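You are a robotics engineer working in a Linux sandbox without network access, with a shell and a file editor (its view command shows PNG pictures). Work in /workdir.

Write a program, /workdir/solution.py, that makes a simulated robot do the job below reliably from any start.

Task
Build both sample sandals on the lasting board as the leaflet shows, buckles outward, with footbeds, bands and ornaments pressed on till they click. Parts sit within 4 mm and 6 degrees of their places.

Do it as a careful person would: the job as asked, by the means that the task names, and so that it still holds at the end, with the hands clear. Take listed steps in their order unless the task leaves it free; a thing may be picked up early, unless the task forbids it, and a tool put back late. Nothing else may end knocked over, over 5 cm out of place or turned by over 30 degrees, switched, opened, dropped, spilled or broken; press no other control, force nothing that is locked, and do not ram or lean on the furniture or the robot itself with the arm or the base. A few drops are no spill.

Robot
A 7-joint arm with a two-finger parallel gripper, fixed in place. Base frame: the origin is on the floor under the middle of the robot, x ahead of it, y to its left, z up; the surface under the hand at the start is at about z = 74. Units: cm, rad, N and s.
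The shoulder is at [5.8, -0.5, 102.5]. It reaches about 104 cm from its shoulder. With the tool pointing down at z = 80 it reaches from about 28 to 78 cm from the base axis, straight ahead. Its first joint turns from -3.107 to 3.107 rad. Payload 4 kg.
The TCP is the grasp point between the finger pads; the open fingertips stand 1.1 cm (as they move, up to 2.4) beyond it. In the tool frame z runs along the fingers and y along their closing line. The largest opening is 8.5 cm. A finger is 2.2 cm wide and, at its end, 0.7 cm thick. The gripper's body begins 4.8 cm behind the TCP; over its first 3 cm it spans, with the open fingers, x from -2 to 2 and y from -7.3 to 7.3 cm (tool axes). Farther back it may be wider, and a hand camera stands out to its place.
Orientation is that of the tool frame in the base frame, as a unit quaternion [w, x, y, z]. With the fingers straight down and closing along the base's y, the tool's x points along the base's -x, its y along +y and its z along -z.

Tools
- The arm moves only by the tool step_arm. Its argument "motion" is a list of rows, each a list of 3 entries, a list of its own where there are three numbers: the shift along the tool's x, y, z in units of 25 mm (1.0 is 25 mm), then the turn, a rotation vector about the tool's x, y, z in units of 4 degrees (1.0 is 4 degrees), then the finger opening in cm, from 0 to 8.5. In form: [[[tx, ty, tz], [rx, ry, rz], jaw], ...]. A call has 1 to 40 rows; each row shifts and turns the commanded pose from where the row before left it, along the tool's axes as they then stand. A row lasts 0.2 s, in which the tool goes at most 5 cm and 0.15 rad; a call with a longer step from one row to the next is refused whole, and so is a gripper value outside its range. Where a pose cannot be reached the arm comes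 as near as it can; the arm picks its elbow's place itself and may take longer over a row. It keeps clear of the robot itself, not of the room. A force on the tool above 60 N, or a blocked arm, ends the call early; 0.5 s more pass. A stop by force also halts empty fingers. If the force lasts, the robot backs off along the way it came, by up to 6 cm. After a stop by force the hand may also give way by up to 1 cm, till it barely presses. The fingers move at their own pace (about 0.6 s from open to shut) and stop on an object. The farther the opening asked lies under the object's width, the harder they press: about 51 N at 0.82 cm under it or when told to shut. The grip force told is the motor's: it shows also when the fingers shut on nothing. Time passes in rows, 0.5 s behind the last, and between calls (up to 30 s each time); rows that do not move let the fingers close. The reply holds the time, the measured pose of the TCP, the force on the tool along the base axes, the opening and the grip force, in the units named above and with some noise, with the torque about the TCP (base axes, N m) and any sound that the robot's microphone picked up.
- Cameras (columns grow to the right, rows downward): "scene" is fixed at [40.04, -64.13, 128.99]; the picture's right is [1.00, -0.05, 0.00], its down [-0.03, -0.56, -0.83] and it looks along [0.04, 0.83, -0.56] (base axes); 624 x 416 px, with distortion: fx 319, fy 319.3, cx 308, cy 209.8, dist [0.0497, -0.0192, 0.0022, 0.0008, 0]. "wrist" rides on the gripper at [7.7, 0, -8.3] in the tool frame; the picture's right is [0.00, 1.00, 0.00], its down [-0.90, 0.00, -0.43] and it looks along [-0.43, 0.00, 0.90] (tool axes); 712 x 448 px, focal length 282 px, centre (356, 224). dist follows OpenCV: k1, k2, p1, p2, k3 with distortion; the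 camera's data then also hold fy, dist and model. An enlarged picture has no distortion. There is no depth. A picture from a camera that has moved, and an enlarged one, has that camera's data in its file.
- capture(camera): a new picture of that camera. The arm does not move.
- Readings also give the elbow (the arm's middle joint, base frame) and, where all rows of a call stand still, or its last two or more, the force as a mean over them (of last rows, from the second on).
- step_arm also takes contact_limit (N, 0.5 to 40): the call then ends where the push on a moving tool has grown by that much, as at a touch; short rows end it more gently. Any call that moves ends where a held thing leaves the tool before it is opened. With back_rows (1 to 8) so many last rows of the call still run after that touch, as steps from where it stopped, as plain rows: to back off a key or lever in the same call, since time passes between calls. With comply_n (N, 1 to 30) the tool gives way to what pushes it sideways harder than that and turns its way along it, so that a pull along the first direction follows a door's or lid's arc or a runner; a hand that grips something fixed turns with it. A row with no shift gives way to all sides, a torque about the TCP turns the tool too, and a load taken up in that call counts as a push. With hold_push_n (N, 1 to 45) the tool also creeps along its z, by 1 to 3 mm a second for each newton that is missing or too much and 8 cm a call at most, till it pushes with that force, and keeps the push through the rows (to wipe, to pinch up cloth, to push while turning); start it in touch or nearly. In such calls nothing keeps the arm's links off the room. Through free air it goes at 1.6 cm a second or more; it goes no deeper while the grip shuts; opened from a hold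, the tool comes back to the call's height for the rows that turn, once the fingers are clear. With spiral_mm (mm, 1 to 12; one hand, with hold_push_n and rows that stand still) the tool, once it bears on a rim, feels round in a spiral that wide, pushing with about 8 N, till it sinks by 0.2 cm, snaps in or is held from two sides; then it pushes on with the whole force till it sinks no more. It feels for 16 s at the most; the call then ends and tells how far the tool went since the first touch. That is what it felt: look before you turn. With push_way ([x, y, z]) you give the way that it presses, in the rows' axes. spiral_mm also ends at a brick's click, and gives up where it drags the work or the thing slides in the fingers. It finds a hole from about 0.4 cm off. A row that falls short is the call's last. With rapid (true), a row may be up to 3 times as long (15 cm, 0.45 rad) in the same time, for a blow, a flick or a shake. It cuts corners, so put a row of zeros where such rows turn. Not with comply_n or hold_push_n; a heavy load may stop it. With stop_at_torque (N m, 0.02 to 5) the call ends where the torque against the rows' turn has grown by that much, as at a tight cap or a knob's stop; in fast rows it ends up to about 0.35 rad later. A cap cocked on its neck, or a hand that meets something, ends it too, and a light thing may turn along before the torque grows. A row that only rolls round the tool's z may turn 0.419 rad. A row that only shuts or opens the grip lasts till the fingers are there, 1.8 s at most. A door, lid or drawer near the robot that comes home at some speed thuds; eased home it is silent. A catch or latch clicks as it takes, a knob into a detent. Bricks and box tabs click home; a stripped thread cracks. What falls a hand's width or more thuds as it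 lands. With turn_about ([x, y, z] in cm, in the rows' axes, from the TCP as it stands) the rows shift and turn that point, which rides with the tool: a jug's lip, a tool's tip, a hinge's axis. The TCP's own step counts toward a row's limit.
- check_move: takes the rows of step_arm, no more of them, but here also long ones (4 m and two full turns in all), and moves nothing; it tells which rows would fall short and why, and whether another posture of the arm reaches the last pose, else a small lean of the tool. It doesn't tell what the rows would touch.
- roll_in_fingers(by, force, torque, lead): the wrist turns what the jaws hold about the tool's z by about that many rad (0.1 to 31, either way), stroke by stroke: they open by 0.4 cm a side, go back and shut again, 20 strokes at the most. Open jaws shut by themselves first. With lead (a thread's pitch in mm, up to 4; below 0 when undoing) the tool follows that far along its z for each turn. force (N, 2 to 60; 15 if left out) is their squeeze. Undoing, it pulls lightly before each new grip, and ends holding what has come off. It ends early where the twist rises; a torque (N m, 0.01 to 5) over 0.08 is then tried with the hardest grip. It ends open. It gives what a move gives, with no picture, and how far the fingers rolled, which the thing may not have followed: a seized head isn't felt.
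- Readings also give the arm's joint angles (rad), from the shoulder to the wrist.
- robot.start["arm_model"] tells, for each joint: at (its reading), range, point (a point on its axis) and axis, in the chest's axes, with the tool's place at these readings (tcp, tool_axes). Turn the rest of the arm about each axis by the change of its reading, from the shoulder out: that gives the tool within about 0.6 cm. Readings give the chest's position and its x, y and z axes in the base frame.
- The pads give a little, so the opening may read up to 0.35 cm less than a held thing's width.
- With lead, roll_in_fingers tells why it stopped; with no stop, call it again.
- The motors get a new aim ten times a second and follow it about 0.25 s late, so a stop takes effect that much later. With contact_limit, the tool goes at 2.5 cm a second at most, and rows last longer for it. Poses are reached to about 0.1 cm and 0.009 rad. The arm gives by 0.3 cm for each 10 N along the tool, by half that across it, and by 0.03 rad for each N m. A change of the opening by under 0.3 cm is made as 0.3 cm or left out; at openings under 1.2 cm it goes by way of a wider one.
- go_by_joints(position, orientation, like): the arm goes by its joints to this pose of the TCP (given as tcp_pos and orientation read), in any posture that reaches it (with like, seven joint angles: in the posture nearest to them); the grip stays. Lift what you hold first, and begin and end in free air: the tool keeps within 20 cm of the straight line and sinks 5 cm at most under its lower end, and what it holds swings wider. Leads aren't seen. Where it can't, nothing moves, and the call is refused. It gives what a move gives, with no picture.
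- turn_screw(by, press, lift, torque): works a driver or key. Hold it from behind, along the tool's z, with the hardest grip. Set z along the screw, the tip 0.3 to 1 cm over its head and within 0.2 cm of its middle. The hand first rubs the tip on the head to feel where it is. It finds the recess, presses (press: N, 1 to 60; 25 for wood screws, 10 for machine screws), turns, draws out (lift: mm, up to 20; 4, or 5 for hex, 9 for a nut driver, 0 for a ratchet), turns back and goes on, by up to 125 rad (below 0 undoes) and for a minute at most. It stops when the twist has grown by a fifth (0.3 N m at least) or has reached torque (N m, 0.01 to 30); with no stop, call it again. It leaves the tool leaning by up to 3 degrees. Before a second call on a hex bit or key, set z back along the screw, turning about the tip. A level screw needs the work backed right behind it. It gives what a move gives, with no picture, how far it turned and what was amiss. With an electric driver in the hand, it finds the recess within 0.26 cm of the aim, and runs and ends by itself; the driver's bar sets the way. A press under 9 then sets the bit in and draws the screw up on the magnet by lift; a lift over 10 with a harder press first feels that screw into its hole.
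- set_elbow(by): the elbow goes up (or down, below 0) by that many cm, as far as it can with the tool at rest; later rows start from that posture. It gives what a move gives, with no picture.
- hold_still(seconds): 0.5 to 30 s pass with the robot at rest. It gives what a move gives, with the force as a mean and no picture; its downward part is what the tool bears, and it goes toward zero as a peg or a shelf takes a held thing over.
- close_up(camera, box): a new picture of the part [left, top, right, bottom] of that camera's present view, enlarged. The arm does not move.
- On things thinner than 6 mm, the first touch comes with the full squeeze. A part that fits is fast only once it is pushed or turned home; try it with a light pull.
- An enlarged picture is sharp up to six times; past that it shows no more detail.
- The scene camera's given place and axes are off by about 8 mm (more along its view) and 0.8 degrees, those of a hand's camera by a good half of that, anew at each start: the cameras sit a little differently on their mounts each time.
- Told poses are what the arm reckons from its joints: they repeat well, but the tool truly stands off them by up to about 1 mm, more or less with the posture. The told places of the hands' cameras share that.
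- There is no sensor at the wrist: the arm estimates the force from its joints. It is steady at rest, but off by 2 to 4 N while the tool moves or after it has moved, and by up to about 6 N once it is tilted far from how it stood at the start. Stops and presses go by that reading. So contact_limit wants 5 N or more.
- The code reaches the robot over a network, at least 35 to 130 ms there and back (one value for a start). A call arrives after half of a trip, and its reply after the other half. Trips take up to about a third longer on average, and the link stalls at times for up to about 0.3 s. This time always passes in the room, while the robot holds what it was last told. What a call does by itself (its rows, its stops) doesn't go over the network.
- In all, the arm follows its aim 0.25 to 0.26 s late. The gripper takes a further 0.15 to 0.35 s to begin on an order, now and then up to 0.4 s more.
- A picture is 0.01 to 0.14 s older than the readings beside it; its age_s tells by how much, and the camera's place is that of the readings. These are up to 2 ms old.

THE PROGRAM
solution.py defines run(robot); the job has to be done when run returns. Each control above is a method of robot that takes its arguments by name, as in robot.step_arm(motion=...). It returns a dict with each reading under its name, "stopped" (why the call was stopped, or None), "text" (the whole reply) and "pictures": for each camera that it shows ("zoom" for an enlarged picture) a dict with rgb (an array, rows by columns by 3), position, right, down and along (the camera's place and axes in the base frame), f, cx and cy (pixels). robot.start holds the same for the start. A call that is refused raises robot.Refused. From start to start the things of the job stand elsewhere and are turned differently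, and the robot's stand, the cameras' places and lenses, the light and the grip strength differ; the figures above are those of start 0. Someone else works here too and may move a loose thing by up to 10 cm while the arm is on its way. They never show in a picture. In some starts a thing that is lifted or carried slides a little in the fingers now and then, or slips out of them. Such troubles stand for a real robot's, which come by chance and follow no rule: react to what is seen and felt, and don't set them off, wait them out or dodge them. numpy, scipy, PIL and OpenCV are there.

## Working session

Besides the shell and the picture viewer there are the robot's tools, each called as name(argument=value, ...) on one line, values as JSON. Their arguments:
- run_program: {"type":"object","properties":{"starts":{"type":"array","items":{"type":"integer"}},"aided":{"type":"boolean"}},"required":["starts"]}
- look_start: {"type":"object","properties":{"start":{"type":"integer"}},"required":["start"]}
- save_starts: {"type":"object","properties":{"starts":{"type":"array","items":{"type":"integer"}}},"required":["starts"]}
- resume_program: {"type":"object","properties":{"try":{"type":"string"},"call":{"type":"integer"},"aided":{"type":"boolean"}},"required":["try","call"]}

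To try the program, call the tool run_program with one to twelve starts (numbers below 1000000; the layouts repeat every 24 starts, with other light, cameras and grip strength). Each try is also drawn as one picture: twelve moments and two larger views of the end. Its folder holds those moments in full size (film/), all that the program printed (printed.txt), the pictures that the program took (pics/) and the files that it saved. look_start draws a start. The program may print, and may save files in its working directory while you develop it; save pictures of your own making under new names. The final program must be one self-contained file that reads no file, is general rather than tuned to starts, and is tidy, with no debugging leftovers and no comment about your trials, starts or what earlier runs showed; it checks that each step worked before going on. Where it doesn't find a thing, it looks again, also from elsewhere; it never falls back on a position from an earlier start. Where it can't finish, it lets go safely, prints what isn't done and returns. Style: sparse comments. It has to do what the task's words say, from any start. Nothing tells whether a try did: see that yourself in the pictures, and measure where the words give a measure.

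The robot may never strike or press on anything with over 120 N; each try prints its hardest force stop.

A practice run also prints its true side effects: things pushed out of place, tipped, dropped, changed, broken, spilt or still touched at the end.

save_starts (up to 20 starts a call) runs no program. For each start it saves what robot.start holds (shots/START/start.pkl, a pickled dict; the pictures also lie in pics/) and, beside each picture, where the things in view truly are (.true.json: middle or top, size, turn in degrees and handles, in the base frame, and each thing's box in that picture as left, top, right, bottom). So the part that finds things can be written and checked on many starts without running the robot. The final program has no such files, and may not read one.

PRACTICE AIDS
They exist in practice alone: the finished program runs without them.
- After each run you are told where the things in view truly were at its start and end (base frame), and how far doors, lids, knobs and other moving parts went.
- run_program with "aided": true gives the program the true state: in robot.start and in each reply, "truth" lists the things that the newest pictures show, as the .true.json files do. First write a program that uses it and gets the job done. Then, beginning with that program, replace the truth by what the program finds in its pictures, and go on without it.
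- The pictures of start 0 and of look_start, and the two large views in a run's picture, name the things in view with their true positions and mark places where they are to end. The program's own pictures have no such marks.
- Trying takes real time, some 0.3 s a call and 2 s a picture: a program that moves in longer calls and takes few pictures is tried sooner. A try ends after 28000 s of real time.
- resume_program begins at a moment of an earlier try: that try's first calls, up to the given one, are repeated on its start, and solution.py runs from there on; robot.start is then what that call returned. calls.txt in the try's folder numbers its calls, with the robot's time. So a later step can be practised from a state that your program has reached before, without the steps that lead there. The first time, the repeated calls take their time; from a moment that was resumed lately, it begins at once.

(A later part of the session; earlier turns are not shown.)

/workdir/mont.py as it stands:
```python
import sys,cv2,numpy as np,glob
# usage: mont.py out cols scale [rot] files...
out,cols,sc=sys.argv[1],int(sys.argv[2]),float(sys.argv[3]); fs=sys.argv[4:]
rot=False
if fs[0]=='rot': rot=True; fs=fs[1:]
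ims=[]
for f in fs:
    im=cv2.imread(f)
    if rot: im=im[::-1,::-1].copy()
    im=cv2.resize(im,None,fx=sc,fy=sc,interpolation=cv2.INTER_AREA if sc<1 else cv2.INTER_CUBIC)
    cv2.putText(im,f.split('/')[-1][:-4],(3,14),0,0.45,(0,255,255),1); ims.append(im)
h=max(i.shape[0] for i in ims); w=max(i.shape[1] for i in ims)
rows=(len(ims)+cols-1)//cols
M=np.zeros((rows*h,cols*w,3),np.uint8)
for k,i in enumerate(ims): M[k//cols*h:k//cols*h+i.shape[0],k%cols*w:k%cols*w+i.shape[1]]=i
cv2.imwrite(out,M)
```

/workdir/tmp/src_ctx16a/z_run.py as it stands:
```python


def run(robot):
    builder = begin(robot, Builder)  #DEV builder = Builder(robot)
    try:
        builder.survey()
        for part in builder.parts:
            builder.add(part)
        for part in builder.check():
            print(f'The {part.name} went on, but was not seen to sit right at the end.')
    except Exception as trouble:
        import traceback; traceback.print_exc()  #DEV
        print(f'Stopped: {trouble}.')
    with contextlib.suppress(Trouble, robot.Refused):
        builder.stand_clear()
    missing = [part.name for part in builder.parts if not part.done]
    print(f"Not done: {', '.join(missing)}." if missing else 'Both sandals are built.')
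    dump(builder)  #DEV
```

```bash
cd /workdir; cat src/k_work.py
```

```text
# ---------------------------------------------------------------- building

TRIES = 18
SQUEEZE = 1.0
GUIDE_FORCE, FULL_FORCE = 16.0, 48.0
NUDGED = [0.5, 0.5, 0.15, 0.005, 0.005, 0.02]


def padded(points, margin=1.0):
    return (points[:, None] + grid((-margin, margin), (-margin, margin), (0,))).reshape(-1, 3)


class Builder(Bench):
    """Puts the parts on, one by one."""

    def seat(self, part):
        return (part.base.pose if part.base else self.board) @ part.seat

    def miss(self, part, place):
        """How far a part at the place is from its seat at most: sideways, and in height."""
        return mismatch(part, place, self.seat(part))

    def add(self, part):
        if part.done: return  #DEV
        for _ in range(TRIES):
            try:
                if self.in_hand is not None:
                    self.put_aside()
                if part.pose is None:
                    self.find(part)
                self.advance(part)
            except (Trouble, self.arm.robot.Refused) as trouble:
                print(f'{part.name}: {trouble}')
                log('TROUBLE', trouble)  #DEV
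                part.pose, part.upset = None, True
                self.regain_balance()
            checkpoint(self, part.name)  #DEV
            if part.done:
                return
            if part.vain_searches > 3:
                break
        raise Trouble(f'the {part.name} would not go on')

    def regain_balance(self):
        """After a trouble: notes whether the part is still in the hand, and draws the hand up."""
        if self.in_hand is not None and self.width > THIN and not self.arm.squeezing:
            self.in_hand = None
        higher = shift(z=3) @ self.arm.aim
        if self.arm.tool[2, 3] < TABLE + 16 and self.room().arm_clearance(joints_for(higher)[0]) > 1.8:
            self.arm.glide(higher)

    def find(self, part):
        self.arm.grip(OPEN)
        near = self.arm.tool[:3, 3] * [1, 1, 0] + TABLE * Z
        views = [self.look_at(patch(shift(*near), (-18, 18), (-18, 18)), 42)]
        if part.upset:
            views.append(self.check_board())
            seat = self.seat(part)
            if np.linalg.norm((near - seat[:3, 3])[:2]) < 12 or part.vain_searches:
                with contextlib.suppress(Trouble):
                    part.pose, part.upset = self.study(part, seat[:3, 3], seat), False
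        self.sweep(views, part)
        part.vain_searches = part.vain_searches + 1 if part.pose is None else 0
        if part.pose is None:
            self.forget_near(near, np.inf)
            raise Trouble('it was not found')

    def advance(self, part):
        """Brings the part one move nearer to its seat."""
        sideways, height = self.miss(part, part.pose)
        if sideways < 0.5 and height < 0.9 and part.clicked:
            part.done = True
            return
        if sideways < 0.5 and height < 0.9 and part.presses < 3:
            return self.press_home(part)
        if sideways < 0.3 and height < 0.25:
            part.done = True
            if part.clicks:
                print(f'{part.name}: it sits home, but no click was heard')
            return
        room = self.room(part)
        # Held at a slant, a flower turns in the fingers.
        final = free_costs(room, part, self.seat(part), 15.0 if part.kind == 'flower' else 2.0)[part.twins].min(0)
        here = free_costs(room, part, part.pose)
        direct = (here + final).min()
        log('advance', part.name, show(part.pose), 'direct', round(direct, 2), 'here', round(here.min(), 2), 'final', round(final.min(), 2))  #DEV
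        flat = part.kind not in BANDS and part.pose[2, 2] > 0.99 and part.pose[2, 3] < TABLE + 0.3
        if flat and (np.isinf(here).all() or part.kind in THICKNESS and direct > final.min() + 1.5):
            worst = min(direct - 0.7, final.min() + 2.5) if np.isfinite(here).any() else np.inf
            drag = plan_drag(room, part, final, self.edge, worst)
            if drag is not None:
                return self.drag(part, *drag)
        grasp, place = plan_transfer(room, part, here, final, self.edge)
        if grasp is None:
            return self.shove(part, *plan_shove(room, part))
        self.pick(part, grasp)
        if place is None:
            self.mount(part)
        else:
            self.put_down(place)

    def sighted(self, part, view, least):
        """Measures a resting part anew, if the view shows it near where it was last seen."""
        for play, angle in ((0.6, 0.1), (1.8, 0.35)):
            with contextlib.suppress(Trouble):
                place, share = fit_level([view], part.shape, part.pose, play, angle, self.around(part))
                log('sight', show(part.pose), show(place), round(share, 2))  #DEV
                if share > least:
                    part.pose = buckle_righted(view, part, place)
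                    return True
        return False

    def approach(self, part, grasp):
        """Brings the hand over a resting part, making sure that this still lies where it was seen."""
        expected = apply(part.pose, part.points)
        self.go(shift(z=RISE) @ part.pose @ grasp)
        hidden = self.eyes.misses(apply(inv(self.arm.tool), expected)).mean() > 0.5
        seen = not hidden and self.sighted(part, self.eyes.look(padded(expected, 1.5)), 0.62)
        if not seen and not self.sighted(part, self.look_at(padded(expected, 2.5), 30), 0.5):
            raise Trouble('it is not where it was')
        moved = np.linalg.norm(apply(part.pose, part.points) - expected, axis=1).max()
        goal = part.pose @ grasp
        if moved > 3 or moved > 0.5 and not self.room(part).allows(goal[None], self.arm.jaw, over=-0.1)[0]:
            raise Trouble('it lies otherwise than was thought')
        if not seen:
            self.go(shift(z=RISE) @ goal)
        self.arm.move(shift(z=RISE - 1) @ goal)
        return goal

    def forget_near(self, place, reach=16):
        for part in self.parts:
            if not part.done and part.pose is not None and np.linalg.norm(part.pose[:2, 3] - place[:2]) < reach:
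                part.pose = None

    def drag(self, part, tool, way):
        log('drag', show(tool), way.round(1))  #DEV
        arm = self.arm
        arm.grip(PRESS_GAP)
        tool = self.approach(part, inv(part.pose) @ tool)
        arm.touch(shift(z=1) @ tool, step=0.4)
        if arm.tool[2, 3] < tool[2, 3] + 1.4:
            arm.touch(shift(z=0.2 - part.top[2]) @ tool)
        part.pose = None
        if abs(arm.tool[2, 3] - tool[2, 3]) > 0.45:
            raise Trouble('the fingers did not come down on its top')
        arm.move(shift(z=-0.15) @ arm.aim)
        arm.move(shift(*way) @ arm.aim, step=0.6)
        arm.lift_off(3.5)
        self.find(part)

    def shove(self, part, tool, way):
        log('shove', show(tool), way.round(1))  #DEV
        arm = self.arm
        arm.grip(PRESS_GAP)
        tool = self.approach(part, inv(part.pose) @ tool)
        part.shoves += 1
        part.pose, part.upset = None, True
        arm.touch(tool, step=0.4)
        arm.touch(shift(*way) @ arm.aim, step=0.4)
        arm.glide(shift(*-0.3 * unit(way)) @ arm.aim)
        arm.lift_off(RISE)

    def take_hold(self, part, choice, goal):
        """Lowers the open fingers to the tool pose goal and closes them on the part."""
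        arm, width = self.arm, part.widths[choice]
        arm.touch(goal, step=0.4, near=0.35)
        if arm.tool[2, 3] > goal[2, 3] + 0.35:
            part.shun(part.grasps[choice], 1.0)
            self.forget_near(goal[:3, 3])
            raise Trouble('the fingers came down on something')
        arm.grip(width - SQUEEZE)
        if abs(arm.gap - width) > 1 or width > THIN and not arm.squeezing:
            arm.grip(opening(width))
            raise Trouble('the fingers missed it')

    def pick(self, part, choice):
        arm, grasp, width = self.arm, part.grasps[choice], part.widths[choice]
        log('pick', grasp[:3, 3].round(2), 'width', round(width, 2), 'lean', np.degrees(np.arctan2((part.pose @ grasp)[2, 0], -(part.pose @ grasp)[2, 2])).round())  #DEV
        arm.grip(opening(width))
        goal = self.approach(part, grasp)
        part.shun(grasp, 0.2 * (part.picks > 0))
        part.picks += 1
        self.take_hold(part, choice, goal)
        held = inv(arm.tool) @ part.pose
        self.in_hand, self.grasp, self.width, self.picked_at = part, grasp, width, goal
        self.held, self.grip_seen = shift(y=-(held @ grasp)[1, 3]) @ held, False
        arm.move(shift(z=RISE) @ arm.aim, step=1.5)

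    def look_at_load(self):
        return self.eyes.look(padded(apply(self.arm.tool, self.load())))

    def weigh_up(self, view):
        """Measures how the part sits in the fingers; it may have slid and swung about their closing line."""
        part, expected = self.in_hand, view.tool @ self.held
        squeezed = (self.arm.gap - 0.16) / self.width if part.kind == 'outsole' else 1
        shape, pinch = part.shape.squeezed(self.held, squeezed), inv(self.held) @ shift(z=fingertip(self.width) - 0.5)
        frame = pinch @ pose(turn(Y, np.arctan2(pinch[2, 0], pinch[2, 2])))
        guesses = [(expected, [0.3, 0.2, 0.25, 0.02, 0.03, 0.025]), (expected, [0.6, 0.15, 0.3, 0.03, 0.1, 0.2])]
        guesses += [(expected @ frame @ pose(turn(Y, swing)) @ inv(frame), [1.1, 0.15, 1.2, 0.03, 0.1, 0.04])
                    for swing in np.radians(sorted(range(-40, 41, 8), key=abs))]
        place, share = None, 0
        for k, (guess, spread) in enumerate(guesses):
            with contextlib.suppress(Trouble):
                found = fit([view], shape, guess, spread, frame, self.around(part))
                place, share = found if found[1] > share + 0.04 * (k > 0) else (place, share)
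            if share > 0.87:
                break
        log('in hand', k, place is not None and tw(inv(view.tool) @ place @ inv(self.held)), round(share, 2))  #DEV
        self.grip_seen = share > 0.65
        if not self.grip_seen:
            raise Trouble('it has slid in the fingers')
        self.held = inv(view.tool) @ place
        if buckle_righted(view, part, place) is not place:
            raise Trouble('its buckle is on the other side')

    def let_go(self):
        part, arm = self.in_hand, self.arm
        part.pose, self.in_hand = arm.tool @ self.held, None
        arm.grip(opening(self.width))
        arm.move(shift(z=RISE) @ arm.aim)

    def put_down(self, place):
        part, arm = self.in_hand, self.arm
        log('put down', show(place))  #DEV
        self.go(shift(z=RISE) @ place @ inv(self.held))
        if self.width > THIN:
            self.weigh_up(self.look_at_load())
        goal = place @ inv(self.held)
        arm.move(shift(z=3) @ goal)
        arm.touch(shift(z=0.6) @ goal, step=0.4)
        if arm.tool[2, 3] > goal[2, 3] + 0.9:
            self.forget_near(place[:3, 3])
            raise Trouble('something lies where it was to be put down')
        arm.touch(shift(z=-0.15) @ goal)
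        self.let_go()
        part.pose = place
        if not part.lies_flat(place):
            part.pose, part.upset = None, True

    def put_aside(self):
        """Puts the part back where it was picked up, however it sits in the fingers."""
        part, sag = self.in_hand, TABLE - apply(self.picked_at, self.load())[:, 2].min()
        self.go(shift(z=4 + max(sag, 0)) @ self.picked_at)
        self.arm.touch(self.picked_at, step=0.3)
        self.let_go()
        part.pose = None

    def hidden_share(self, tool, points):
        """How many of the points the hand and its load would hide from the camera."""
        eye, local = self.eyes.mount[:3, 3], apply(inv(tool), points)
        rays = local[:, None] + np.linspace(0, 1, 100)[:, None] * (eye - local)[:, None]
        return np.mean(self.eyes.misses(local) | self.in_hand.shape.contains(apply(inv(self.held), rays)).any(1))

    def hover(self, part):
        """Holds the part above its seat so that the camera sees both; returns which way round it will go on."""
        room, seat = self.room(), self.seat(part)
        goals = seat @ part.symmetries @ inv(self.held)
        feet = apply(seat, part.points[part.points[:, 2] < 0.01]) + part.depth * Z
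        joints, slack = joints_for(goals)
        costs = (np.arccos(np.clip(-goals[:, 2, 2], -1, 1)) ** 2 + 4 * np.maximum(0.25 - slack, 0)
                 + 0.03 * np.abs(joints - self.arm.joints).max(1))
        for k in np.argsort(costs):
            if not room.allows(goals[k][None], opening(self.width), over=-0.25)[0]:
                continue
            heights, shares = part.depth + np.array([3, 4.5, 2]), (0, 0.5, 1)
            ahead = unit(goals[k][:3, 0] * [1, 1, 0])
            if part.kind in THICKNESS:
                heights, shares = (heights, shares) if self.grip_seen else ((8, 9.5, 11), (1,))
                offsets = [seat[:3, :3] @ [-back, 7.5 * way, up]
                           for back, way, up in grid((0, 5), (-part.side, part.side), heights)]
            else:
                offsets = [across * np.cross(Z, ahead) - back * ahead + up * Z
                           for across, back, up in grid((0, 2.5, -2.5), (3, 2, 4.5, 1, 0, -2), heights)]
                offsets.sort(key=lambda offset: self.hidden_share(shift(*offset) @ goals[k], feet) // 0.26)
            for offset in offsets:
                tools = pose(p=offset * grid(shares, (1,))[:, [0, 0, 1]]) @ goals[k]
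                if room.allows(tools, self.arm.gap, self.load(), over=0.3).all():
                    log('hover', (offset @ goals[k][:3, :3]).round(1))  #DEV
                    self.go(tools[-1])
                    return part.symmetries[k], offset[2]
        part.shun(self.grasp, 1.0 * (not self.grip_seen))
        raise Trouble('it cannot be put on as it is held')

    def sight_base(self, part, view):
        """Measures the base in the same picture as the held part, so that the camera's errors cancel."""
        base = part.base if part.base and part.base.base else None
        shape, expected = (base.shape, base.pose) if base else (self.board_shape, self.board)
        others = [(part.shape, view.tool @ self.held), *self.around(base)]
        level = shift(*shape.points.mean(0))
        across_view = level @ pose((inv(expected) @ view.camera)[:3, :3])
        place, share = None, 0
        for frame, spread in ((level, NUDGED), (level, [1.0, 1.0, 0.2, 0.005, 0.005, 0.03]),
                              (across_view, [0.7, 0.7, 0.4, 0.008, 0.008, 0.008])):
            found = fit([view], shape, expected, spread, frame, others)
            place, share = found if found[1] > share + 0.05 else (place, share)
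            log('base', show(expected), tw(inv(expected) @ found[0]), round(found[1], 2))  #DEV
            if share > 0.7:
                break
        # Glare can blot out half the outline of a white sole.
        if share < 0.3:
            raise Trouble('its base is not where it was')
        if part.kind in BANDS:
            # Seen at a slant, the outline tells only roughly where along the sole the slots lie.
            slots = Shape()
            add_slots(slots, part.kind, part.side, THICKNESS['footbed'] - 0.07, 0.07)
            with contextlib.suppress(Trouble):
                closer, share = fit([view], slots, place, [0.35, 0.1, 0.01, 0.001, 0.001, 0.005],
                                    shift(*slots.points.mean(0)), others)
                log('slots', tw(inv(place) @ closer), round(share, 2))  #DEV
                place = closer if share > 0.7 else place
        self.carry_along(place @ inv(expected), part.side if base else None)

    def has_turned(self):
        """Looks whether the held part has turned in the fingers since it was last seen."""
        before = self.held
        self.weigh_up(self.look_at_load())
        return apart(before, self.held)[1] > 0.07

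    def push_on(self, part, goal):
        """Lowers the held part onto its seat and presses; tells whether it has gone in far enough to be let go."""
        arm, clicks, home = self.arm, self.arm.clicks, goal[2, 3]
        entered = home + (0.17 if part.kind in ORNAMENTS else 0.35 if part.base else 0.55)

        def on_rim():
            return arm.clicks == clicks and entered - 0.05 < arm.tool[2, 3] < home + part.depth + 0.3

        arm.touch(shift(z=part.depth + 0.5) @ goal, step=0.4)
        if part.kind == 'flower' and self.has_turned():
            return False
        if arm.tool[2, 3] < home + part.depth + 0.9:
            arm.glide(rest=1)
            arm.touch(shift(z=-0.2) @ goal)
        log('touched', (arm.tool - goal)[:3, 3].round(2))  #DEV
        if part.base and on_rim():
            arm.press(GUIDE_FORCE, home + 0.12)
            log('guided', (arm.tool - goal)[:3, 3].round(2))  #DEV
        if part.base and on_rim():
            arm.feel_round(GUIDE_FORCE)
            log('felt', (arm.tool - goal)[:3, 3].round(2))  #DEV
        went_in = arm.tool[2, 3] < entered
        if went_in and part.clicks and arm.clicks == clicks:
            arm.press(FULL_FORCE, home - 0.3)
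            log('pressed', (arm.tool - goal)[:3, 3].round(2))  #DEV
        part.clicked, part.presses = arm.clicks > clicks, 0
        if part.clicked and arm.tool[2, 3] > home + 0.1:
            # The snap can draw the sandal up to the hand, out of its recess.
            arm.glide(shift(z=-min(arm.tool[2, 3] - home + 0.1, 0.45)) @ arm.aim, step=0.15, rest=1)
            log('lowered', (arm.tool - goal)[:3, 3].round(2))  #DEV
        if went_in and part.kind not in THICKNESS and not part.clicked:
            # It may only have given way in the fingers.
            self.weigh_up(self.look_at_load())
            sideways, height = self.miss(part, arm.tool @ self.held)
            log('unclicked', round(sideways, 2), round(height, 2))  #DEV
            went_in = sideways < 0.5 and height < part.depth - 0.15
        return went_in or part.clicked

    def mount(self, part):
        arm = self.arm
        if part.kind in THICKNESS:
            self.hover(part)
            self.weigh_up(self.look_at_load())
        for _ in range(4):
            turned, height = self.hover(part)
            both = np.vstack([apply(T, part.points) for T in (arm.tool @ self.held, self.seat(part))])
            view = self.eyes.look(padded(both, 1.5))
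            self.weigh_up(view)
            if part.kind in ORNAMENTS and (self.grasp @ self.held)[2, 2] < 0.97:
                raise Trouble('it has tipped in the fingers')
            self.sight_base(part, view)
            goal = self.seat(part) @ turned @ inv(self.held)
            if not self.room().allows(goal[None], opening(self.width), over=-0.25)[0]:
                continue
            arm.move(shift(z=height) @ goal)
            if self.push_on(part, goal):
                self.let_go()
                part.pose = self.seat(part) @ turned
                return self.inspect(part)
            arm.move(shift(z=height + goal[2, 3] - arm.aim[2, 3]) @ arm.aim, step=0.6)
        raise Trouble('it does not go in')

    def inspect(self, part):
        """Measures a part that has just been put on."""
        view = self.eyes.look(padded(apply(part.pose, part.points)))
        expected, others, best = part.pose, self.around(part), (None, 0)
        frame, rise = shift(*part.shape.points.mean(0)), 0.05 if part.clicked else 0.2
        for play, angle, search in ((0.1, 0.01, False), (0.5, 0.05, True)):
            found = fit([view], part.shape, expected, [play, play, rise, 0.01, 0.01, angle], frame, others, search)
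            best = max(best, found, key=lambda other: other[1])
            log('inspect', tw(inv(self.seat(part)) @ best[0]), round(best[1], 2))  #DEV
            if best[1] > 0.75:
                break
        part.pose = best[0] if best[1] > 0.55 else expected if part.clicked else None
        if part.pose is None:
            raise Trouble('it is not on its seat')
        sideways, height = self.miss(part, part.pose)
        log('miss', round(sideways, 2), round(height, 2), part.clicked)  #DEV
        loose_fit = not part.clicks and sideways < 0.35 if part.base else part.presses > 0 and sideways < 0.21
        part.done = part.clicked or (loose_fit and height < 0.3)

    def set_fingers_on(self, part, spot):
        """Brings the nearly shut fingers down on a spot on top of the part; returns the tool pose planned there."""
        arm, along = self.arm, heading(self.board[:, 0])
        tools = fingertip_poses(apply(part.pose, spot), [along, along + np.pi])
        tool = first_allowed(self.room(part), tools, PRESS_GAP, [0 * Z, RISE * Z])
        if tool is None:
            raise Trouble('its top cannot be reached')
        arm.grip(PRESS_GAP)
        self.go(shift(z=3) @ tool)
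        arm.move(shift(z=1.5) @ tool, rest=1)
        arm.touch(shift(z=-0.5) @ tool)
        return tool

    def rub_round(self, offset, push, swing=0.0):
        """Bears down on a sole, shifts it by offset and rubs it round, so that it drops into its recess."""
        self.arm.move(shift(z=-push) @ self.arm.aim)
        axes, middle = self.arm.aim[:3, :3], self.arm.aim[:3, 3] + offset * [1, 1, 0]
        for way in (-X, Y, X, -Y, -X, 0 * X):
            self.arm.move(pose(turn(Z, swing * way[1]) @ axes, middle + 0.35 * self.board[:3, :3] @ way), step=0.2)

    def press_home(self, part):
        """Presses on top of a part that sits on its seat; an outsole is rubbed in."""
        arm, clicks, seat = self.arm, self.arm.clicks, self.seat(part)
        spots = [part.top] if part.base else [part.top + x * X for x in (0, -9.5, 3)]
        spot = max(spots, key=lambda spot: max(np.linalg.norm(apply(seat, spot) - apply(part.pose, spot)), 0.21))
        tool = self.set_fingers_on(part, spot)
        if not part.base:
            self.rub_round(apply(seat, spot) - apply(part.pose, spot), 0.15)
        elif arm.clicks == clicks:
            arm.press(FULL_FORCE + 3 * part.presses if part.clicks else GUIDE_FORCE, tool[2, 3] - 1.5)
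        part.presses += 1
        part.clicked = arm.clicks > clicks
        if part.clicked:
            part.pose = shift(z=(seat - part.pose)[2, 3]) @ part.pose
        arm.lift_off(RISE)
        arm.grip(OPEN)
        self.inspect(part)

    def settle(self, footbed):
        """Holds a sandal at each end in turn and rubs it into its recess; a snap may have drawn it onto the rim."""
        arm = self.arm
        self.check_board()
        view = self.look_at(padded(apply(footbed.pose, footbed.points)), 28)
        place, share = fit_level([view], footbed.shape, footbed.pose, 0.6, 0.05, self.around(footbed))
        log('settle', show(footbed.pose), show(place), round(share, 2))  #DEV
        if share < 0.45:
            raise Trouble('it is not where it was')
        self.carry_along(place @ inv(footbed.pose), footbed.side)
        for end in (-1, 1):
            costs = free_costs(self.room(footbed), footbed, footbed.pose)
            costs[end * footbed.grasps[:, 0, 3] < 3] = np.inf
            if np.isinf(costs).all():
                continue
            choice, back = costs.argmin(), footbed.place_on(self.board) @ inv(footbed.pose)
            tool = footbed.pose @ footbed.grasps[choice]
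            log('settle', end, footbed.grasps[choice][:3, 3].round(2), (back @ tool - tool)[:3, 3].round(2))  #DEV
            arm.grip(opening(footbed.widths[choice]))
            self.go(shift(z=RISE) @ tool)
            self.take_hold(footbed, choice, tool)
            arm.move(shift(z=(tool - back @ tool)[2, 3]) @ back @ arm.aim, step=0.2, rest=1)
            self.rub_round(0 * X, 0.4, 0.025 * end)
            arm.grip(opening(footbed.widths[choice]))
            arm.lift_off(RISE)
            self.carry_along(back, footbed.side)

    def rides_high(self, footbed):
        """Feels at both ends whether a sandal lies on the rim of its recess."""
        rises = []
        for x in (5.0, -9.9):
            spot = np.array([x, 0, THICKNESS['footbed']])
            tool = self.set_fingers_on(footbed, spot)
            reckoned = apply(footbed.pose, spot) - apply(footbed.place_on(self.board), spot)
            rises.append((self.arm.tool - tool)[2, 3] + reckoned[2])
            self.arm.lift_off(RISE)
        log('rises', footbed.name, np.round(rises, 2))  #DEV
        return max(rises) > 0.2

    def check(self):
        """Settles the finished sandals if need be; returns the parts that do not seem to sit right."""
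        footbeds = [part for part in self.parts if part.kind == 'footbed']
        for tries_left in (3, 2, 1, 0):
            doubtful = self.look_over()
            for footbed in footbeds:
                try:
                    if all(part.side != footbed.side for part in doubtful) and self.rides_high(footbed):
                        doubtful.append(footbed)
                    if tries_left and any(part.side == footbed.side for part in doubtful):
                        self.settle(footbed)
                except Trouble as trouble:
                    print(f'{footbed.name}: {trouble}')
                    self.arm.grip(opening(self.arm.gap))
                    self.regain_balance()
            if not doubtful:
                break
        return doubtful

    def look_over(self):
        """Measures the finished sandals against the board, from more sides while some part is in doubt."""
        self.arm.grip(OPEN)
        area = patch(self.board @ shift(z=BOARD_TOP + 3), (-13, 13), (-11, 11))
        doubtful = [part for part in self.parts if part.clicks]
        for yaw in (0, 1.6, -1.6, 2.5):
            view = self.look_at(area, 25, yaw=heading(self.board[:, 0]) + yaw)
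            board = fit([view], self.board_shape, self.board, NUDGED, others=self.around(None))[0]
            doubtful = [part for part in doubtful if not self.sits_right(part, view, board)]
            if not doubtful:
                break
        return doubtful

    def sits_right(self, part, view, board):
        seat = part.place_on(board)
        try:
            place, share = fit([view], part.shape, board @ inv(self.board) @ part.pose,
                               [0.4, 0.4, 0.1, 0.01, 0.01, 0.05], others=self.around(part))
        except Trouble:
            return False
        log('check', part.name, tw(inv(seat) @ place), round(share, 2))  #DEV
        return share > 0.5 and apart(place, seat)[0] < 0.4

    def stand_clear(self):
        """Leaves the hand empty, open and well above the bench."""
        arm = self.arm
        if self.in_hand is not None:
            try:
                self.put_aside()
            except Trouble:
                arm.glide(shift(z=TABLE - arm.tool[2, 3]) @ arm.tool, step=0.5, contact_limit=6)
                self.let_go()
        if arm.tool[2, 3] < TABLE + 20:
            for up in (14, 9, 4):
                if self.room().allows(shift(z=up) @ arm.aim[None], arm.jaw)[0]:
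                    arm.glide(shift(z=up) @ arm.aim)
                    break
        arm.grip(OPEN)
```

```bash
cd /workdir; P=runs/083_start1306/pics; python3 mont.py tmp/a.png 3 0.6 $P/004_zoom.png $P/006_zoom.png $P/009_zoom.png $P/012_zoom.png $P/014_zoom.png $P/017_zoom.png; sed -n 130,444p runs/083_start1306/calls.txt | grep -v "go_by_joints\|close_up" | tr '\n' ';' | cut -c1-1500; ls $P | grep png | sed -n 1,60p | tr '\n' ' '
```

```text
138 245.3 s step_arm;208 355.5 s step_arm;212 365.2 s step_arm;213 368.5 s step_arm;214 370.1 s step_arm;215 371.6 s step_arm;218 378.5 s capture;219 380.0 s step_arm;221 389.4 s step_arm;222 390.9 s step_arm;223 392.3 s step_arm;224 393.4 s step_arm;253 435.2 s step_arm;254 436.4 s step_arm;263 453.2 s step_arm;311 543.8 s step_arm;375 651.5 s step_arm;376 652.4 s step_arm;386 666.5 s step_arm;434 758.3 s step_arm;
000_scene.png 000_wrist.png 004_zoom.png 006_zoom.png 009_zoom.png 012_zoom.png 014_zoom.png 017_zoom.png 020_zoom.png 023_zoom.png 026_zoom.png 029_zoom.png 031_zoom.png 034_zoom.png 036_zoom.png 038_zoom.png 041_zoom.png 043_zoom.png 045_zoom.png 048_zoom.png 050_zoom.png 052_zoom.png 055_zoom.png 059_zoom.png 063_zoom.png 065_zoom.png 067_zoom.png 070_zoom.png 072_zoom.png 074_zoom.png 077_zoom.png 081_zoom.png 088_wrist.png 090_wrist.png 099_zoom.png 115_zoom.png 118_zoom.png 120_zoom.png 123_zoom.png 125_zoom.png 127_zoom.png 129_zoom.png 131_zoom.png 133_zoom.png 136_zoom.png 138_zoom.png 140_zoom.png 142_zoom.png 145_zoom.png 147_zoom.png 149_zoom.png 151_zoom.png 155_zoom.png 157_zoom.png 159_zoom.png 163_zoom.png 166_zoom.png 169_zoom.png 171_zoom.png 174_zoom.png 
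```

View /workdir/tmp/a.png

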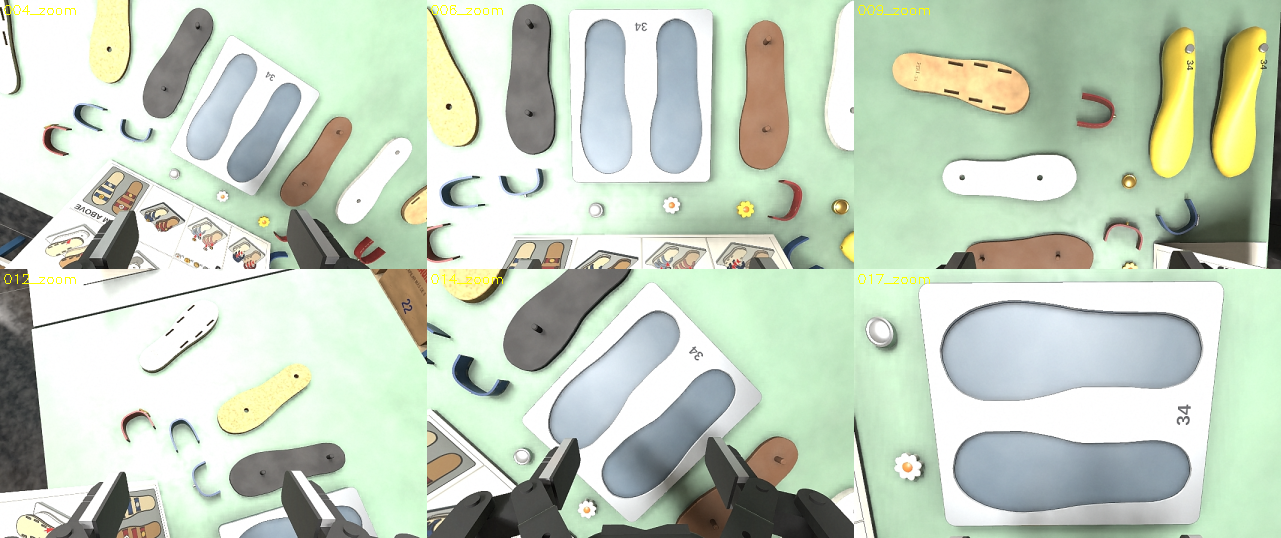

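```bash
cd /workdir; cat tmp/dbg.py; cat src/c_view.py | sed -n 1,175p; cat src/z_run.py
```

```text
import pickle, base64, time as _time
VIEWS, CALLS, LAST, LOG = [], [0], [0], open('log.txt', 'w')
def log(*a):
    print(f'[{CALLS[0]}]', *a, file=LOG, flush=True)
def show(T):
    return 'None' if T is None else f'({T[0,3]:.2f},{T[1,3]:.2f},{T[2,3]:.2f} y{np.degrees(heading(T[:,1])):.1f} t{np.degrees(np.arccos(np.clip(T[2,2],-1,1))):.1f})'
def tw(T):
    v = untwist(T); return '[%.2f %.2f %.2f | %.1f %.1f %.1f]' % (*v[:3], *np.degrees(v[3:]))
class Proxy:
    def __init__(s, robot):
        s.r, s.start, s.Refused = robot, robot.start, robot.Refused
    def __getattr__(s, name):
        def call(**k):
            if name == 'go_by_joints': log('    swing', np.round(LAST[0], 2).tolist(), '->', np.round(k['like'], 2).tolist(), np.round(k['position'], 1).tolist())
            try: out = getattr(s.r, name)(**k)
            except s.r.Refused as e:
                log(name, 'REFUSED', e); raise
            CALLS[0] += 1
            LAST[0] = out.get('joint angles', LAST[0])
            if name in ('step_arm', 'hold_still') or out['stopped']:
                extra = [l for l in out['text'].split('\n') if l.split(':')[0] not in ('time','tcp_pos','orientation','contact_force','moment','finger_gap','finger_force','joint angles','elbow','chest position','chest axes')]
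                log('   ', name, len(k.get('motion', [])), {a: (np.round(b, 2).tolist()) for a, b in k.items() if a not in ('motion','like','position','orientation')} or '', out['tcp_pos'], 'F', out['contact_force'], 'gap', out['finger_gap'], out['finger_force'], out['stopped'] or '', *extra)
            return out
        return call
_look = Eyes.look
def look(self, points=None):
    v = _look(self, points); v.call = CALLS[0]; log('view', len(VIEWS)); VIEWS.append(dict(v.__dict__, rgb=v.rgb.round().astype(np.uint8) if v.grain==1 else v.rgb.astype(np.float16))); return v
Eyes.look = look
def brief(b):
    return dict(board=b.board, leaflet=b.leaflet, table=b.table, edge=b.edge, lasts=b.lasts, camera=b.camera, correction=b.eyes.correction, mount=b.eyes.mount,
                poses=[p.pose for p in b.parts], done=[p.done for p in b.parts], joints=b.arm.joints, aim=b.arm.aim, jaw=b.arm.jaw, call=CALLS[0])
def dump(b, name='state.pkl'):
    pickle.dump(dict(brief(b), views=VIEWS), open(name, 'wb'))
CKS = {}
def checkpoint(b, why=''):
    CKS[CALLS[0]] = pickle.dumps(brief(b)); pickle.dump(CKS, open('cks.pkl', 'wb')); log('CHECKPOINT', why)
def begin(robot, cls):
    r = Proxy(robot)
    if 'RESUME' not in globals(): return cls(r)
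    d = min((pickle.loads(base64.b64decode(x)) for x in RESUME), key=lambda d: np.abs(d['joints'] - robot.start['joint angles']).max()); CALLS[0] = d['call']
    r.start = dict(r.hold_still(seconds=0.5), pictures=r.capture(camera='wrist')['pictures']); r.start['pictures']['scene'] = dict(r.capture(camera='scene')['pictures']['scene'], position=d['camera'])
    b = cls(r)
    for k in 'board leaflet table edge lasts'.split(): setattr(b, k, d[k])
    b.eyes.correction, b.eyes.mount, b.arm.aim, b.arm.jaw = d['correction'], d['mount'], d['aim'], d['jaw']
    for p, T, dn in zip(b.parts, d['poses'], d['done']): p.pose, p.done, p.upset = T, dn, T is None
    return b


# ---------------------------------------------------------------- seeing

def fingertip(gap):
    """How far the fingertips stand beyond the TCP."""
    return np.sqrt(5.7 ** 2 - (gap / 2 - 0.54) ** 2) - 3.23


def hand_boxes(gap):
    """Middles and half sizes of fingers, links and palm, in the tool frame."""
    tip, boxes = fingertip(gap), [[0, 0, -8.7, 2.0, 3.8, 3.4], [0, 0, -8.3, 1.3, 5.9 + gap / 6, 2.7]]
    for side in (-1, 1):
        boxes += [[0, side * (gap / 2 + 0.37), tip - 0.7, 1.1, 0.37, 0.7],
                  [0, side * (gap / 2 + 0.67), tip - 2.7, 1.1, 0.67, 1.3],
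                  [0, side * (gap / 2 + 1.5), tip - 5.6, 2.0, 1.6, 1.7]]
    return np.array(boxes)


def behind_hand(eye, points, gap):
    rays = points - eye + 1e-9
    hidden = np.zeros(points.shape[:-1], bool)
    for box in hand_boxes(gap):
        a, b = ((box[:3] + s * (box[3:] + 0.15) - eye) / rays for s in (-1, 1))
        enter, leave = np.minimum(a, b).max(-1), np.maximum(a, b).min(-1)
        hidden |= (enter < leave) & (leave > 0) & (enter < 1)
    return hidden


def told_camera(picture):
    u, _, vt = np.linalg.svd(np.column_stack([picture['right'], picture['down'], picture['along']]))
    return pose(u @ vt, picture['position'])


class View:
    """A picture of the wrist camera, or the mean of several."""

    def __init__(self, pictures, tool, mount, correction, gap):
        self.told, self.tool, self.gap = tool @ mount, tool, gap
        self.camera = self.told @ correction
        self.f, self.centre = pictures[0]['f'], np.array([pictures[0]['cx'], pictures[0]['cy']], float)
        self.rgb = cv2.GaussianBlur(np.mean([picture['rgb'] for picture in pictures], 0, np.float32), (0, 0), 0.7)
        self.grain = len(pictures) ** -0.5
        self.size = np.array(self.rgb.shape[1::-1])

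    def project(self, points, camera=None):
        camera = self.camera if camera is None else camera
        q = (points - camera[:3, 3]) @ camera[:3, :3]
        return self.f * q[..., :2] / np.maximum(q[..., 2:], 0.1) + self.centre

    def sample(self, pixels, image=None):
        at = (pixels - 0.5).astype(np.float32)
        return cv2.remap(self.rgb if image is None else image, at[..., 0], at[..., 1], cv2.INTER_LINEAR,
                         borderMode=cv2.BORDER_REPLICATE)

    def shows(self, points):
        """Which points are in the picture and not behind the hand."""
        pixels = self.project(points)
        to_tool = inv(self.tool)
        return (((pixels > 4) & (pixels < self.size - 4)).all(-1)
                & ~behind_hand(apply(to_tool, self.camera[:3, 3]), apply(to_tool, points), self.gap))

    def visible_edges(self, shape, T, others=()):
        eye = apply(inv(T), self.camera[:3, 3]) - shape.points
        front_a, front_b = (shape.faces_a * eye).sum(1) > 0, (shape.faces_b * eye).sum(1) > 0
        index = np.flatnonzero(np.where(shape.smooth, front_a != front_b, front_a | front_b))
        points = apply(T, shape.points[index])
        shown = self.shows(points)
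        index, points = index[shown], points[shown]
        rays = points[:, None] + unit(self.camera[:3, 3] - points)[:, None] * np.r_[0.1:8:0.12, 8:14:0.2][:, None]
        hidden = np.zeros(len(index), bool)
        for solid, place in [(shape, T), *others]:
            hidden |= solid.contains(apply(inv(place), rays)).any(1)
        return index[~hidden]


class Edges:
    """What a view shows across each visible edge sample of a shape near the pose T."""

    def __init__(self, view, shape, T, reach, others=()):
        self.view, self.index = view, view.visible_edges(shape, T, others)
        if len(self.index) < 12:
            raise Trouble('too little of the thing is in view')
        self.points, self.marks = shape.points[self.index], shape.marks[self.index]
        world = apply(T, self.points)
        self.pixels = view.project(world)
        along = unit(view.project(world + 0.01 * shape.tangents[self.index] @ T[:3, :3].T) - self.pixels)
        self.normals = np.c_[along[:, 1], -along[:, 0]]
        self.scale = view.f / np.linalg.norm(world.mean(0) - view.camera[:3, 3])
        half = int(np.ceil(reach * self.scale)) + 4
        self.offsets = np.arange(-half, half + 0.1, 0.5)
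        line = self.pixels[:, None] + self.offsets[:, None] * self.normals[:, None]
        colour = sum(view.sample(line + s * along[:, None]) for s in (-1.5, 0, 1.5)) / 3
        self.slope = np.linalg.norm(np.gradient(colour, 0.5, axis=1), axis=2)
        light = cv2.blur(colour.mean(2), (9, 1)) + 30 * view.grain
        self.strength = self.slope / light
        s = self.strength
        self.peaks = np.zeros(s.shape, bool)
        self.peaks[:, 1:-1] = ((self.slope[:, 1:-1] >= self.slope[:, :-2]) & (self.slope[:, 1:-1] > self.slope[:, 2:])
                               & (s[:, 1:-1] > 0.035) & (self.slope[:, 1:-1] > 2.5 * view.grain ** 1.5))

    def moved(self, T, camera=None):
        """How far each sample lies across its edge at another pose, in pixels."""
        return ((self.view.project(apply(T, self.points), camera) - self.pixels) * self.normals).sum(1)

    def scores(self, moves, blur):
        """Support by the picture for each row of moves."""
        ridge = np.where(self.peaks, self.strength / (self.strength + 0.06), 0).astype(np.float32)
        ridge = cv2.dilate(ridge, np.ones((1, 2 * int(blur * self.scale) + 1)))
        ridge = cv2.GaussianBlur(ridge, (0, 1), max(1.5, blur * self.scale), sigmaY=0.01)
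        column = np.clip(np.round(2 * (moves - self.offsets[0])).astype(np.int32), 0, len(self.offsets) - 1)
        return ridge[np.arange(len(ridge)), column].sum(-1)

    def found(self, expected, spread):
        """The likeliest edge on each line, and its weight."""
        weight = self.strength / (self.strength + 0.15) * self.peaks
        weight = weight * np.exp(-0.5 * ((self.offsets - expected[:, None]) / spread) ** 2)
        row, j = np.arange(len(weight)), np.clip(weight.argmax(1), 1, len(self.offsets) - 2)
        a, b, c = (self.slope[row, j + k] for k in (-1, 0, 1))
        fine = np.clip((a - c) / (2 * (a - 2 * b + c) - 1e-6), -1, 1)
        return self.offsets[j] + 0.5 * fine, weight[row, j]


def derivative(function, count):
    zero = function(np.zeros(count))
    return np.column_stack([(function(step) - zero) * 1e4 for step in np.eye(count) * 1e-4])


def fit(views, shape, guess, spread, frame=np.eye(4), others=(), search=True):
    """The pose that best matches the edges in the views, and the share of edges that were found.

    spread: how far the guess may be off along and about the axes of frame (given in the shape's axes).
    """
    spread, back = np.asarray(spread, float), inv(frame)
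    lever = np.linalg.norm(apply(back, shape.points), axis=1).max()
    size = spread * [1, 1, 1, lever, lever, lever]
    free = np.argsort(-size)[:3]

    def at(v):
        return guess @ frame @ twist(v) @ back

    def slopes(edges, v):
        return derivative(lambda d: edges.moved(at(v + d)), 6)

    v = np.zeros(6)
    for share in (1.0, 0.25) if search else ():
        seen = [Edges(view, shape, at(v), share * size[free].sum(), others) for view in views]
        step = max(share * size.max() / 8, 0.03)
        trials = np.zeros((1, 6)) + grid(*(np.linspace(-1, 1, 2 * int(np.ceil(share * size[k] / step)) + 1)
                                           * share * spread[k] for k in free)) @ np.eye(6)[free]
        score = sum(e.scores(trials.astype(np.float32) @ slopes(e, v).T.astype(np.float32), step) for e in seen)
        v = v + trials[np.argmax(score * (1 - 0.03 * (((v + trials) / spread) ** 2).sum(1)))]
    for reach in (0.12, 0.05):
        seen = [Edges(view, shape, at(v), 3 * reach, others) for view in views]
        for _ in range(5):
            H, g = np.diag(4 / spread ** 2), -4 * v / spread ** 2
            for e in seen:
                J, now = slopes(e, v), e.moved(at(v))
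                target, weight = e.found(now, max(1.2, 0.6 * reach * e.scale))
                weight = weight / (1 + (target - now) ** 2) * 0.3
                H, g = H + J.T @ (J * weight[:, None]), g + J.T @ (weight * (target - now))
            v = v + np.linalg.solve(H, g)
    return at(v), support(views, shape, at(v), others)


def support(views, shape, T, others=(), marks=None):
    hits = []
    for view in views:
        e = Edges(view, shape, T, 0.1, others)
        target, weight = e.found(np.zeros(len(e.index)), 1.5)
        hit = (np.abs(target) < max(1.2, 0.04 * e.scale)) & (weight > 0.03)
        hits.append(hit if marks is None else hit[e.marks == marks])
    hits = np.concatenate(hits)
    return hits.sum() / max(len(hits), 6)


def run(robot):
    builder = begin(robot, Builder)  #DEV builder = Builder(robot)
    doubtful = builder.parts
    try:
        builder.survey()
        for part in builder.parts:
            builder.add(part)
        doubtful = builder.check()
    except Exception as trouble:
        import traceback; traceback.print_exc()  #DEV
        print(f'Stopped: {trouble}.')
    with contextlib.suppress(Trouble, robot.Refused):
        builder.stand_clear()
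    missing = [part.name for part in builder.parts if not part.done]
    if missing:
        print(f"Not done: {', '.join(missing)}.")
    elif doubtful:
        print(f"All parts are on, but these do not seem to sit right: {', '.join(part.name for part in doubtful)}.")
    else:
        print('Both sandals are built.')
    dump(builder)  #DEV
```

```bash
cd /workdir; cat src/hh_fallen.py; cat build.sh final.sh; cat resume.py; ls runs | tail -30 | tr '\n' ' '
```

```text
# ---------------------------------------------------------------- finding a part that has fallen

def hue_gap(colours, tint):
    """How far colours are from the tint, or from a deeper shade of it."""
    seen, hue = (np.subtract(colour, BOARD_TINT)[..., 1:] * (2.5, 1) for colour in (colours, tint))
    depth = np.clip(seen @ hue / (hue @ hue), 1, 2)
    return np.linalg.norm(seen - depth[..., None] * hue, axis=-1)


class Clues:
    """What a chart shows of a part's colour, and of edges, that the known things do not account for.

    things: the shape, pose and colour of each known thing, the low ones first.
    """

    def __init__(self, chart, part, things):
        self.chart, scale, tint = chart, chart.scale, tint_of(part)
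        tolerance = 0.1 + 0.35 * hue_gap(BOARD_TINT, tint)
        alike, lines = np.zeros((2, *chart.seen.shape), np.uint8)
        for shape, T, other in things:
            outlines = chart.outlines(shape.hulls, T)
            alike[drawn(outlines, alike.shape) > 0] = hue_gap(other, tint) < 1.3 * tolerance
            cv2.polylines(lines, [np.round(outline).astype(np.int32) for outline in outlines], True, 1)
        alike, clear = swollen(alike, 0.3 * scale), ~swollen(~chart.seen, 0.3 * scale)
        coloured = (hue_gap(chart.colours, tint) < tolerance) | chart.glare & (tint[0] > PALE)
        coloured = cv2.medianBlur(coloured.astype(np.uint8), 3) > 0
        edges = cv2.Canny(np.clip(128 + 100 * chart.colours, 0, 255).astype(np.uint8), 30, 70) > 0
        edges &= clear & ~swollen(lines, 0.25 * scale)
        signs = coloured & clear & (~alike | swollen(edges, 0.15 * scale))
        self.density = cv2.GaussianBlur(signs.astype(np.float32), (0, 0), part.size / 4 * scale)
        self.blind = (coloured & alike) | ~clear
        self.to_signs, self.to_edges = (cv2.distanceTransform((~mask).astype(np.uint8), cv2.DIST_L2, 3) / scale
                                        for mask in (signs, edges))

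    def at(self, image, points):
        pixels = np.clip((self.chart.pixels(points) + 0.5).astype(np.int32), 0, len(image) - 1)
        return image[pixels[..., 1], pixels[..., 0]]

    def peaks(self):
        """Places where signs of the part gather, and how densely."""
        highest = (self.density > 0.06) & (self.density == cv2.dilate(self.density, np.ones((9, 9))))
        return list(zip(self.chart.points[highest], self.density[highest]))

    def agreement(self, blur):
        colour, edge = (1 / (1 + (distance / blur) ** 2) for distance in (self.to_signs, self.to_edges))
        return np.maximum(colour, 0.6 * self.blind) + edge


def likely_poses(clues, ground, part, place, count=320):
    """Tumbles the part about the place till it agrees with the clues; returns the best of the different outcomes."""
    random, shape, size = np.random.default_rng(0), part.shape, part.size
    middle = shape.points.mean(0)
    some = random.permutation(np.flatnonzero(~shape.marks & ~shape.smooth))[:80]
    points, faces = shape.points[some] - middle, (shape.faces_a[some], shape.faces_b[some])
    R = Rotation.from_quat(random.normal(size=(count, 4))).as_matrix()
    p = place + random.normal(0, size / 12, (count, 3))
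    # Some of the candidates keep to the ways in which the part rests on a level surface.
    level = np.arange(24 * len(part.rests)).reshape(-1, 24)
    R[level] = turn(Z, np.radians(range(0, 360, 15))) @ np.array(part.rests)[:, None, :3, :3]

    def rating(R, p, images):
        world = points @ np.swapaxes(R, 1, 2) + p[:, None]
        total = -np.clip((ground.height(world) - world[..., 2]).max(1) - 0.1, 0, 1)
        for c, image in zip(clues, images):
            eye = ((c.chart.view.camera[:3, 3] - p)[:, None] @ R)[:, 0]
            facing = (eye @ faces[0].T > 0) | (eye @ faces[1].T > 0)
            total += (c.at(image, world) * facing).sum(1) / (facing.sum(1) + 1) / len(clues)
        return total

    for blur in np.geomspace(size / 10, 0.08, 4):
        images = [c.agreement(blur) for c in clues]
        score = rating(R, p, images)
        for _ in range(70):
            moves, turns = random.normal(size=(2, count, 3)) * random.uniform(0.1, 1.2, (2, count, 1)) * blur
            turns[level, :2] = 0
            new_R, new_p = Rotation.from_rotvec(turns * 2.5 / size).as_matrix() @ R, p + moves
            new_score = rating(new_R, new_p, images)
            better = new_score > score
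            R[better], p[better], score[better] = new_R[better], new_p[better], new_score[better]
    outcomes = pose(R, p) @ shift(*-middle)
    poses = [outcomes[group[score[group].argmax()]] for group in level]
    for T in outcomes[np.argsort(-score)[:120]]:
        if len(poses) < len(level) + 4 and all(mismatch(part, T, other).max() > 0.4 for other in poses):
            poses.append(T)
    return poses


def mismatch(part, A, B):
    """How far apart two poses of a part are at most: sideways, and in height."""
    errors = [np.abs(apply(A, part.points) - apply(B @ turned, part.points)) for turned in part.symmetries]
    return np.array(min((np.linalg.norm(error[:, :2], axis=1).max(), error[:, 2].max()) for error in errors))


def meeting_point(clues, ground, part, place):
    """The point near the place at which the signs in the different views meet."""
    across = np.arange(-3 - part.size / 4, 3.1 + part.size / 4, 0.3)
    spots = grid(place[0] + across, place[1] + across, np.arange(TABLE + 0.5, TABLE + 10, 0.3))
    density = np.sort([c.at(c.density, spots) for c in clues], 0)[:-1].prod(0)
    density *= np.abs(spots[:, 2] - ground.height(spots) - 1.5) < 3
    return spots[density.argmax()]


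def spot_fallen(views, ground, part, guesses, others):
    """The pose near one of the guesses that fits the views best, and how well."""
    middle, size = shift(*part.shape.points.mean(0)), part.size
    other_way = OVERTURNED @ shift(z=0.3) if part.kind in ORNAMENTS else pose(HALF_TURN)
    fits = [(None, 0, 0)]
    for guess in guesses:
        for T in [guess, guess @ other_way][:1 + (part.kind in (*ORNAMENTS, 'buckle band'))]:
            with contextlib.suppress(Trouble):
                T = fit(views, part.shape, T, [0.2] * 3 + [0.4 / size] * 3, middle, others)[0]
                centre = (T @ middle)[:3, 3]
                if centre[2] < ground.height(centre) - 0.15 or part.kind in THICKNESS and T[2, 2] < 0:
                    continue
                # Each view sees it a little elsewhere.
                alone = [fit([view], part.shape, T, [0.1] * 3 + [0.01] * 3, middle, others, False) for view in views]
                share = np.mean([share for _, share in alone])
                marks = np.mean([support([view], part.shape, S, others, True) for view, (S, _) in zip(views, alone)])
                # The soles have one outline; only their pegs, holes and slots tell them apart.
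                if marks > 0.4 or part.kind not in THICKNESS:
                    fits.append((T, share, share + 0.5 * marks))
    log('fallen', *[(round(T[2, 2], 2), round(a, 2), round(b, 2)) for T, a, b in sorted(fits[1:], key=lambda f: -f[2])[:6]])  #DEV
    return max(fits, key=lambda found: found[2])[:2]
#!/bin/bash
# build.sh [extra files...]: concatenates src/*.py (+ extras) into solution.py
cd /workdir; cat src/*.py "$@" > solution.py; python3 -c "import ast;ast.parse(open('/workdir/solution.py').read())"; wc -l solution.py
#!/bin/bash
# final build: no dev lines
cd /workdir; cat src/*.py | python3 -c "
import sys,re
for l in sys.stdin:
    m=re.match(r'(\\s*).*#DEV ?(.*)\\n',l)
    if not m: sys.stdout.write(l)
    elif m[2]: print(m[1]+m[2])
" > solution.py; python3 -c "import ast;ast.parse(open('/workdir/solution.py').read())"; wc -l solution.py; grep -c DEV solution.py
import sys,pickle,glob,base64
# resume.py RUN CALL [RUN CALL ...] -> tmp/res.py
out=[]
for run,call in zip(sys.argv[1::2],sys.argv[2::2]):
    c=pickle.load(open(sorted(glob.glob(f'/workdir/runs/{run}*/cks.pkl'),key=len)[0],'rb')); out.append(base64.b64encode(c[int(call)]))
open('/workdir/tmp/res.py','w').write(f'\nRESUME = {out!r}\n')
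077_start638 077_start639 077_start640 077_start641 078_start640 079_start643 079_start645 079_start647 079_start649 080_start643 081_start650 081_start651 081_start653 081_start655 082_start656 082_start657 082_start659 082_start661 083_start1300 083_start1301 083_start1302 083_start1303 083_start1304 083_start1305 083_start1306 083_start1307 083_start1308 083_start1309 083_start1310 083_start1311 
```

save_starts(starts=[1306])

```text
shots/1306: start.pkl, pics/000_scene.true.json, pics/000_wrist.true.json
```

```bash
cd /workdir; cat > tmp/sat.py <<'E'
import glob,cv2,numpy as np,os
rows=[]
for d in sorted(glob.glob('runs/0[5-8]*_start*')):
    fs=sorted(f for f in glob.glob(d+'/pics/0[01]*_*.png') if 'scene' not in f)[1:5]
    if len(fs)<4 or not os.path.exists(d+'/calls.txt'): continue
    if not open(d+'/calls.txt').readline().startswith('1 1.') : pass
    s=[]
    for f in fs:
        im=cv2.imread(f); s.append(((im[...,1]>250)).mean())
    rows.append((max(s),d,np.round(s,2)))
rows.sort(key=lambda r:-r[0])
print(len(rows))
for r in rows[:16]: print(r[1],r[2])
E
python3 tmp/sat.py; P=runs/083_start1306/pics; python3 mont.py tmp/a.png 5 0.36 $(ls $P/*.png | grep -v scene | sed -n '8,27p')
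```

```text
205
runs/083_start1306 [0.53 0.45 0.11 0.71]
runs/053_start386 [0.08 0.07 0.02 0.02]
runs/055_start386 [0.08 0.07 0.02 0.02]
runs/068_start580 [0.08 0.03 0.   0.02]
runs/073_start610 [0.06 0.01 0.   0.02]
runs/062_start551 [0.06 0.01 0.   0.03]
runs/057_start527 [0.03 0.02 0.06 0.03]
runs/063_start1108 [0.06 0.02 0.   0.01]
runs/063_start1111 [0.   0.06 0.04 0.01]
runs/073_start1205 [0.03 0.02 0.04 0.06]
runs/067_start567 [0.06 0.02 0.   0.02]
runs/072_start1205 [0.03 0.02 0.04 0.06]
runs/066_start556 [0.01 0.06 0.   0.  ]
runs/063_start1103 [0.02 0.01 0.05 0.01]
runs/055_start373 [0.03 0.02 0.   0.04]
runs/083_start1310 [0.04 0.   0.   0.04]
```

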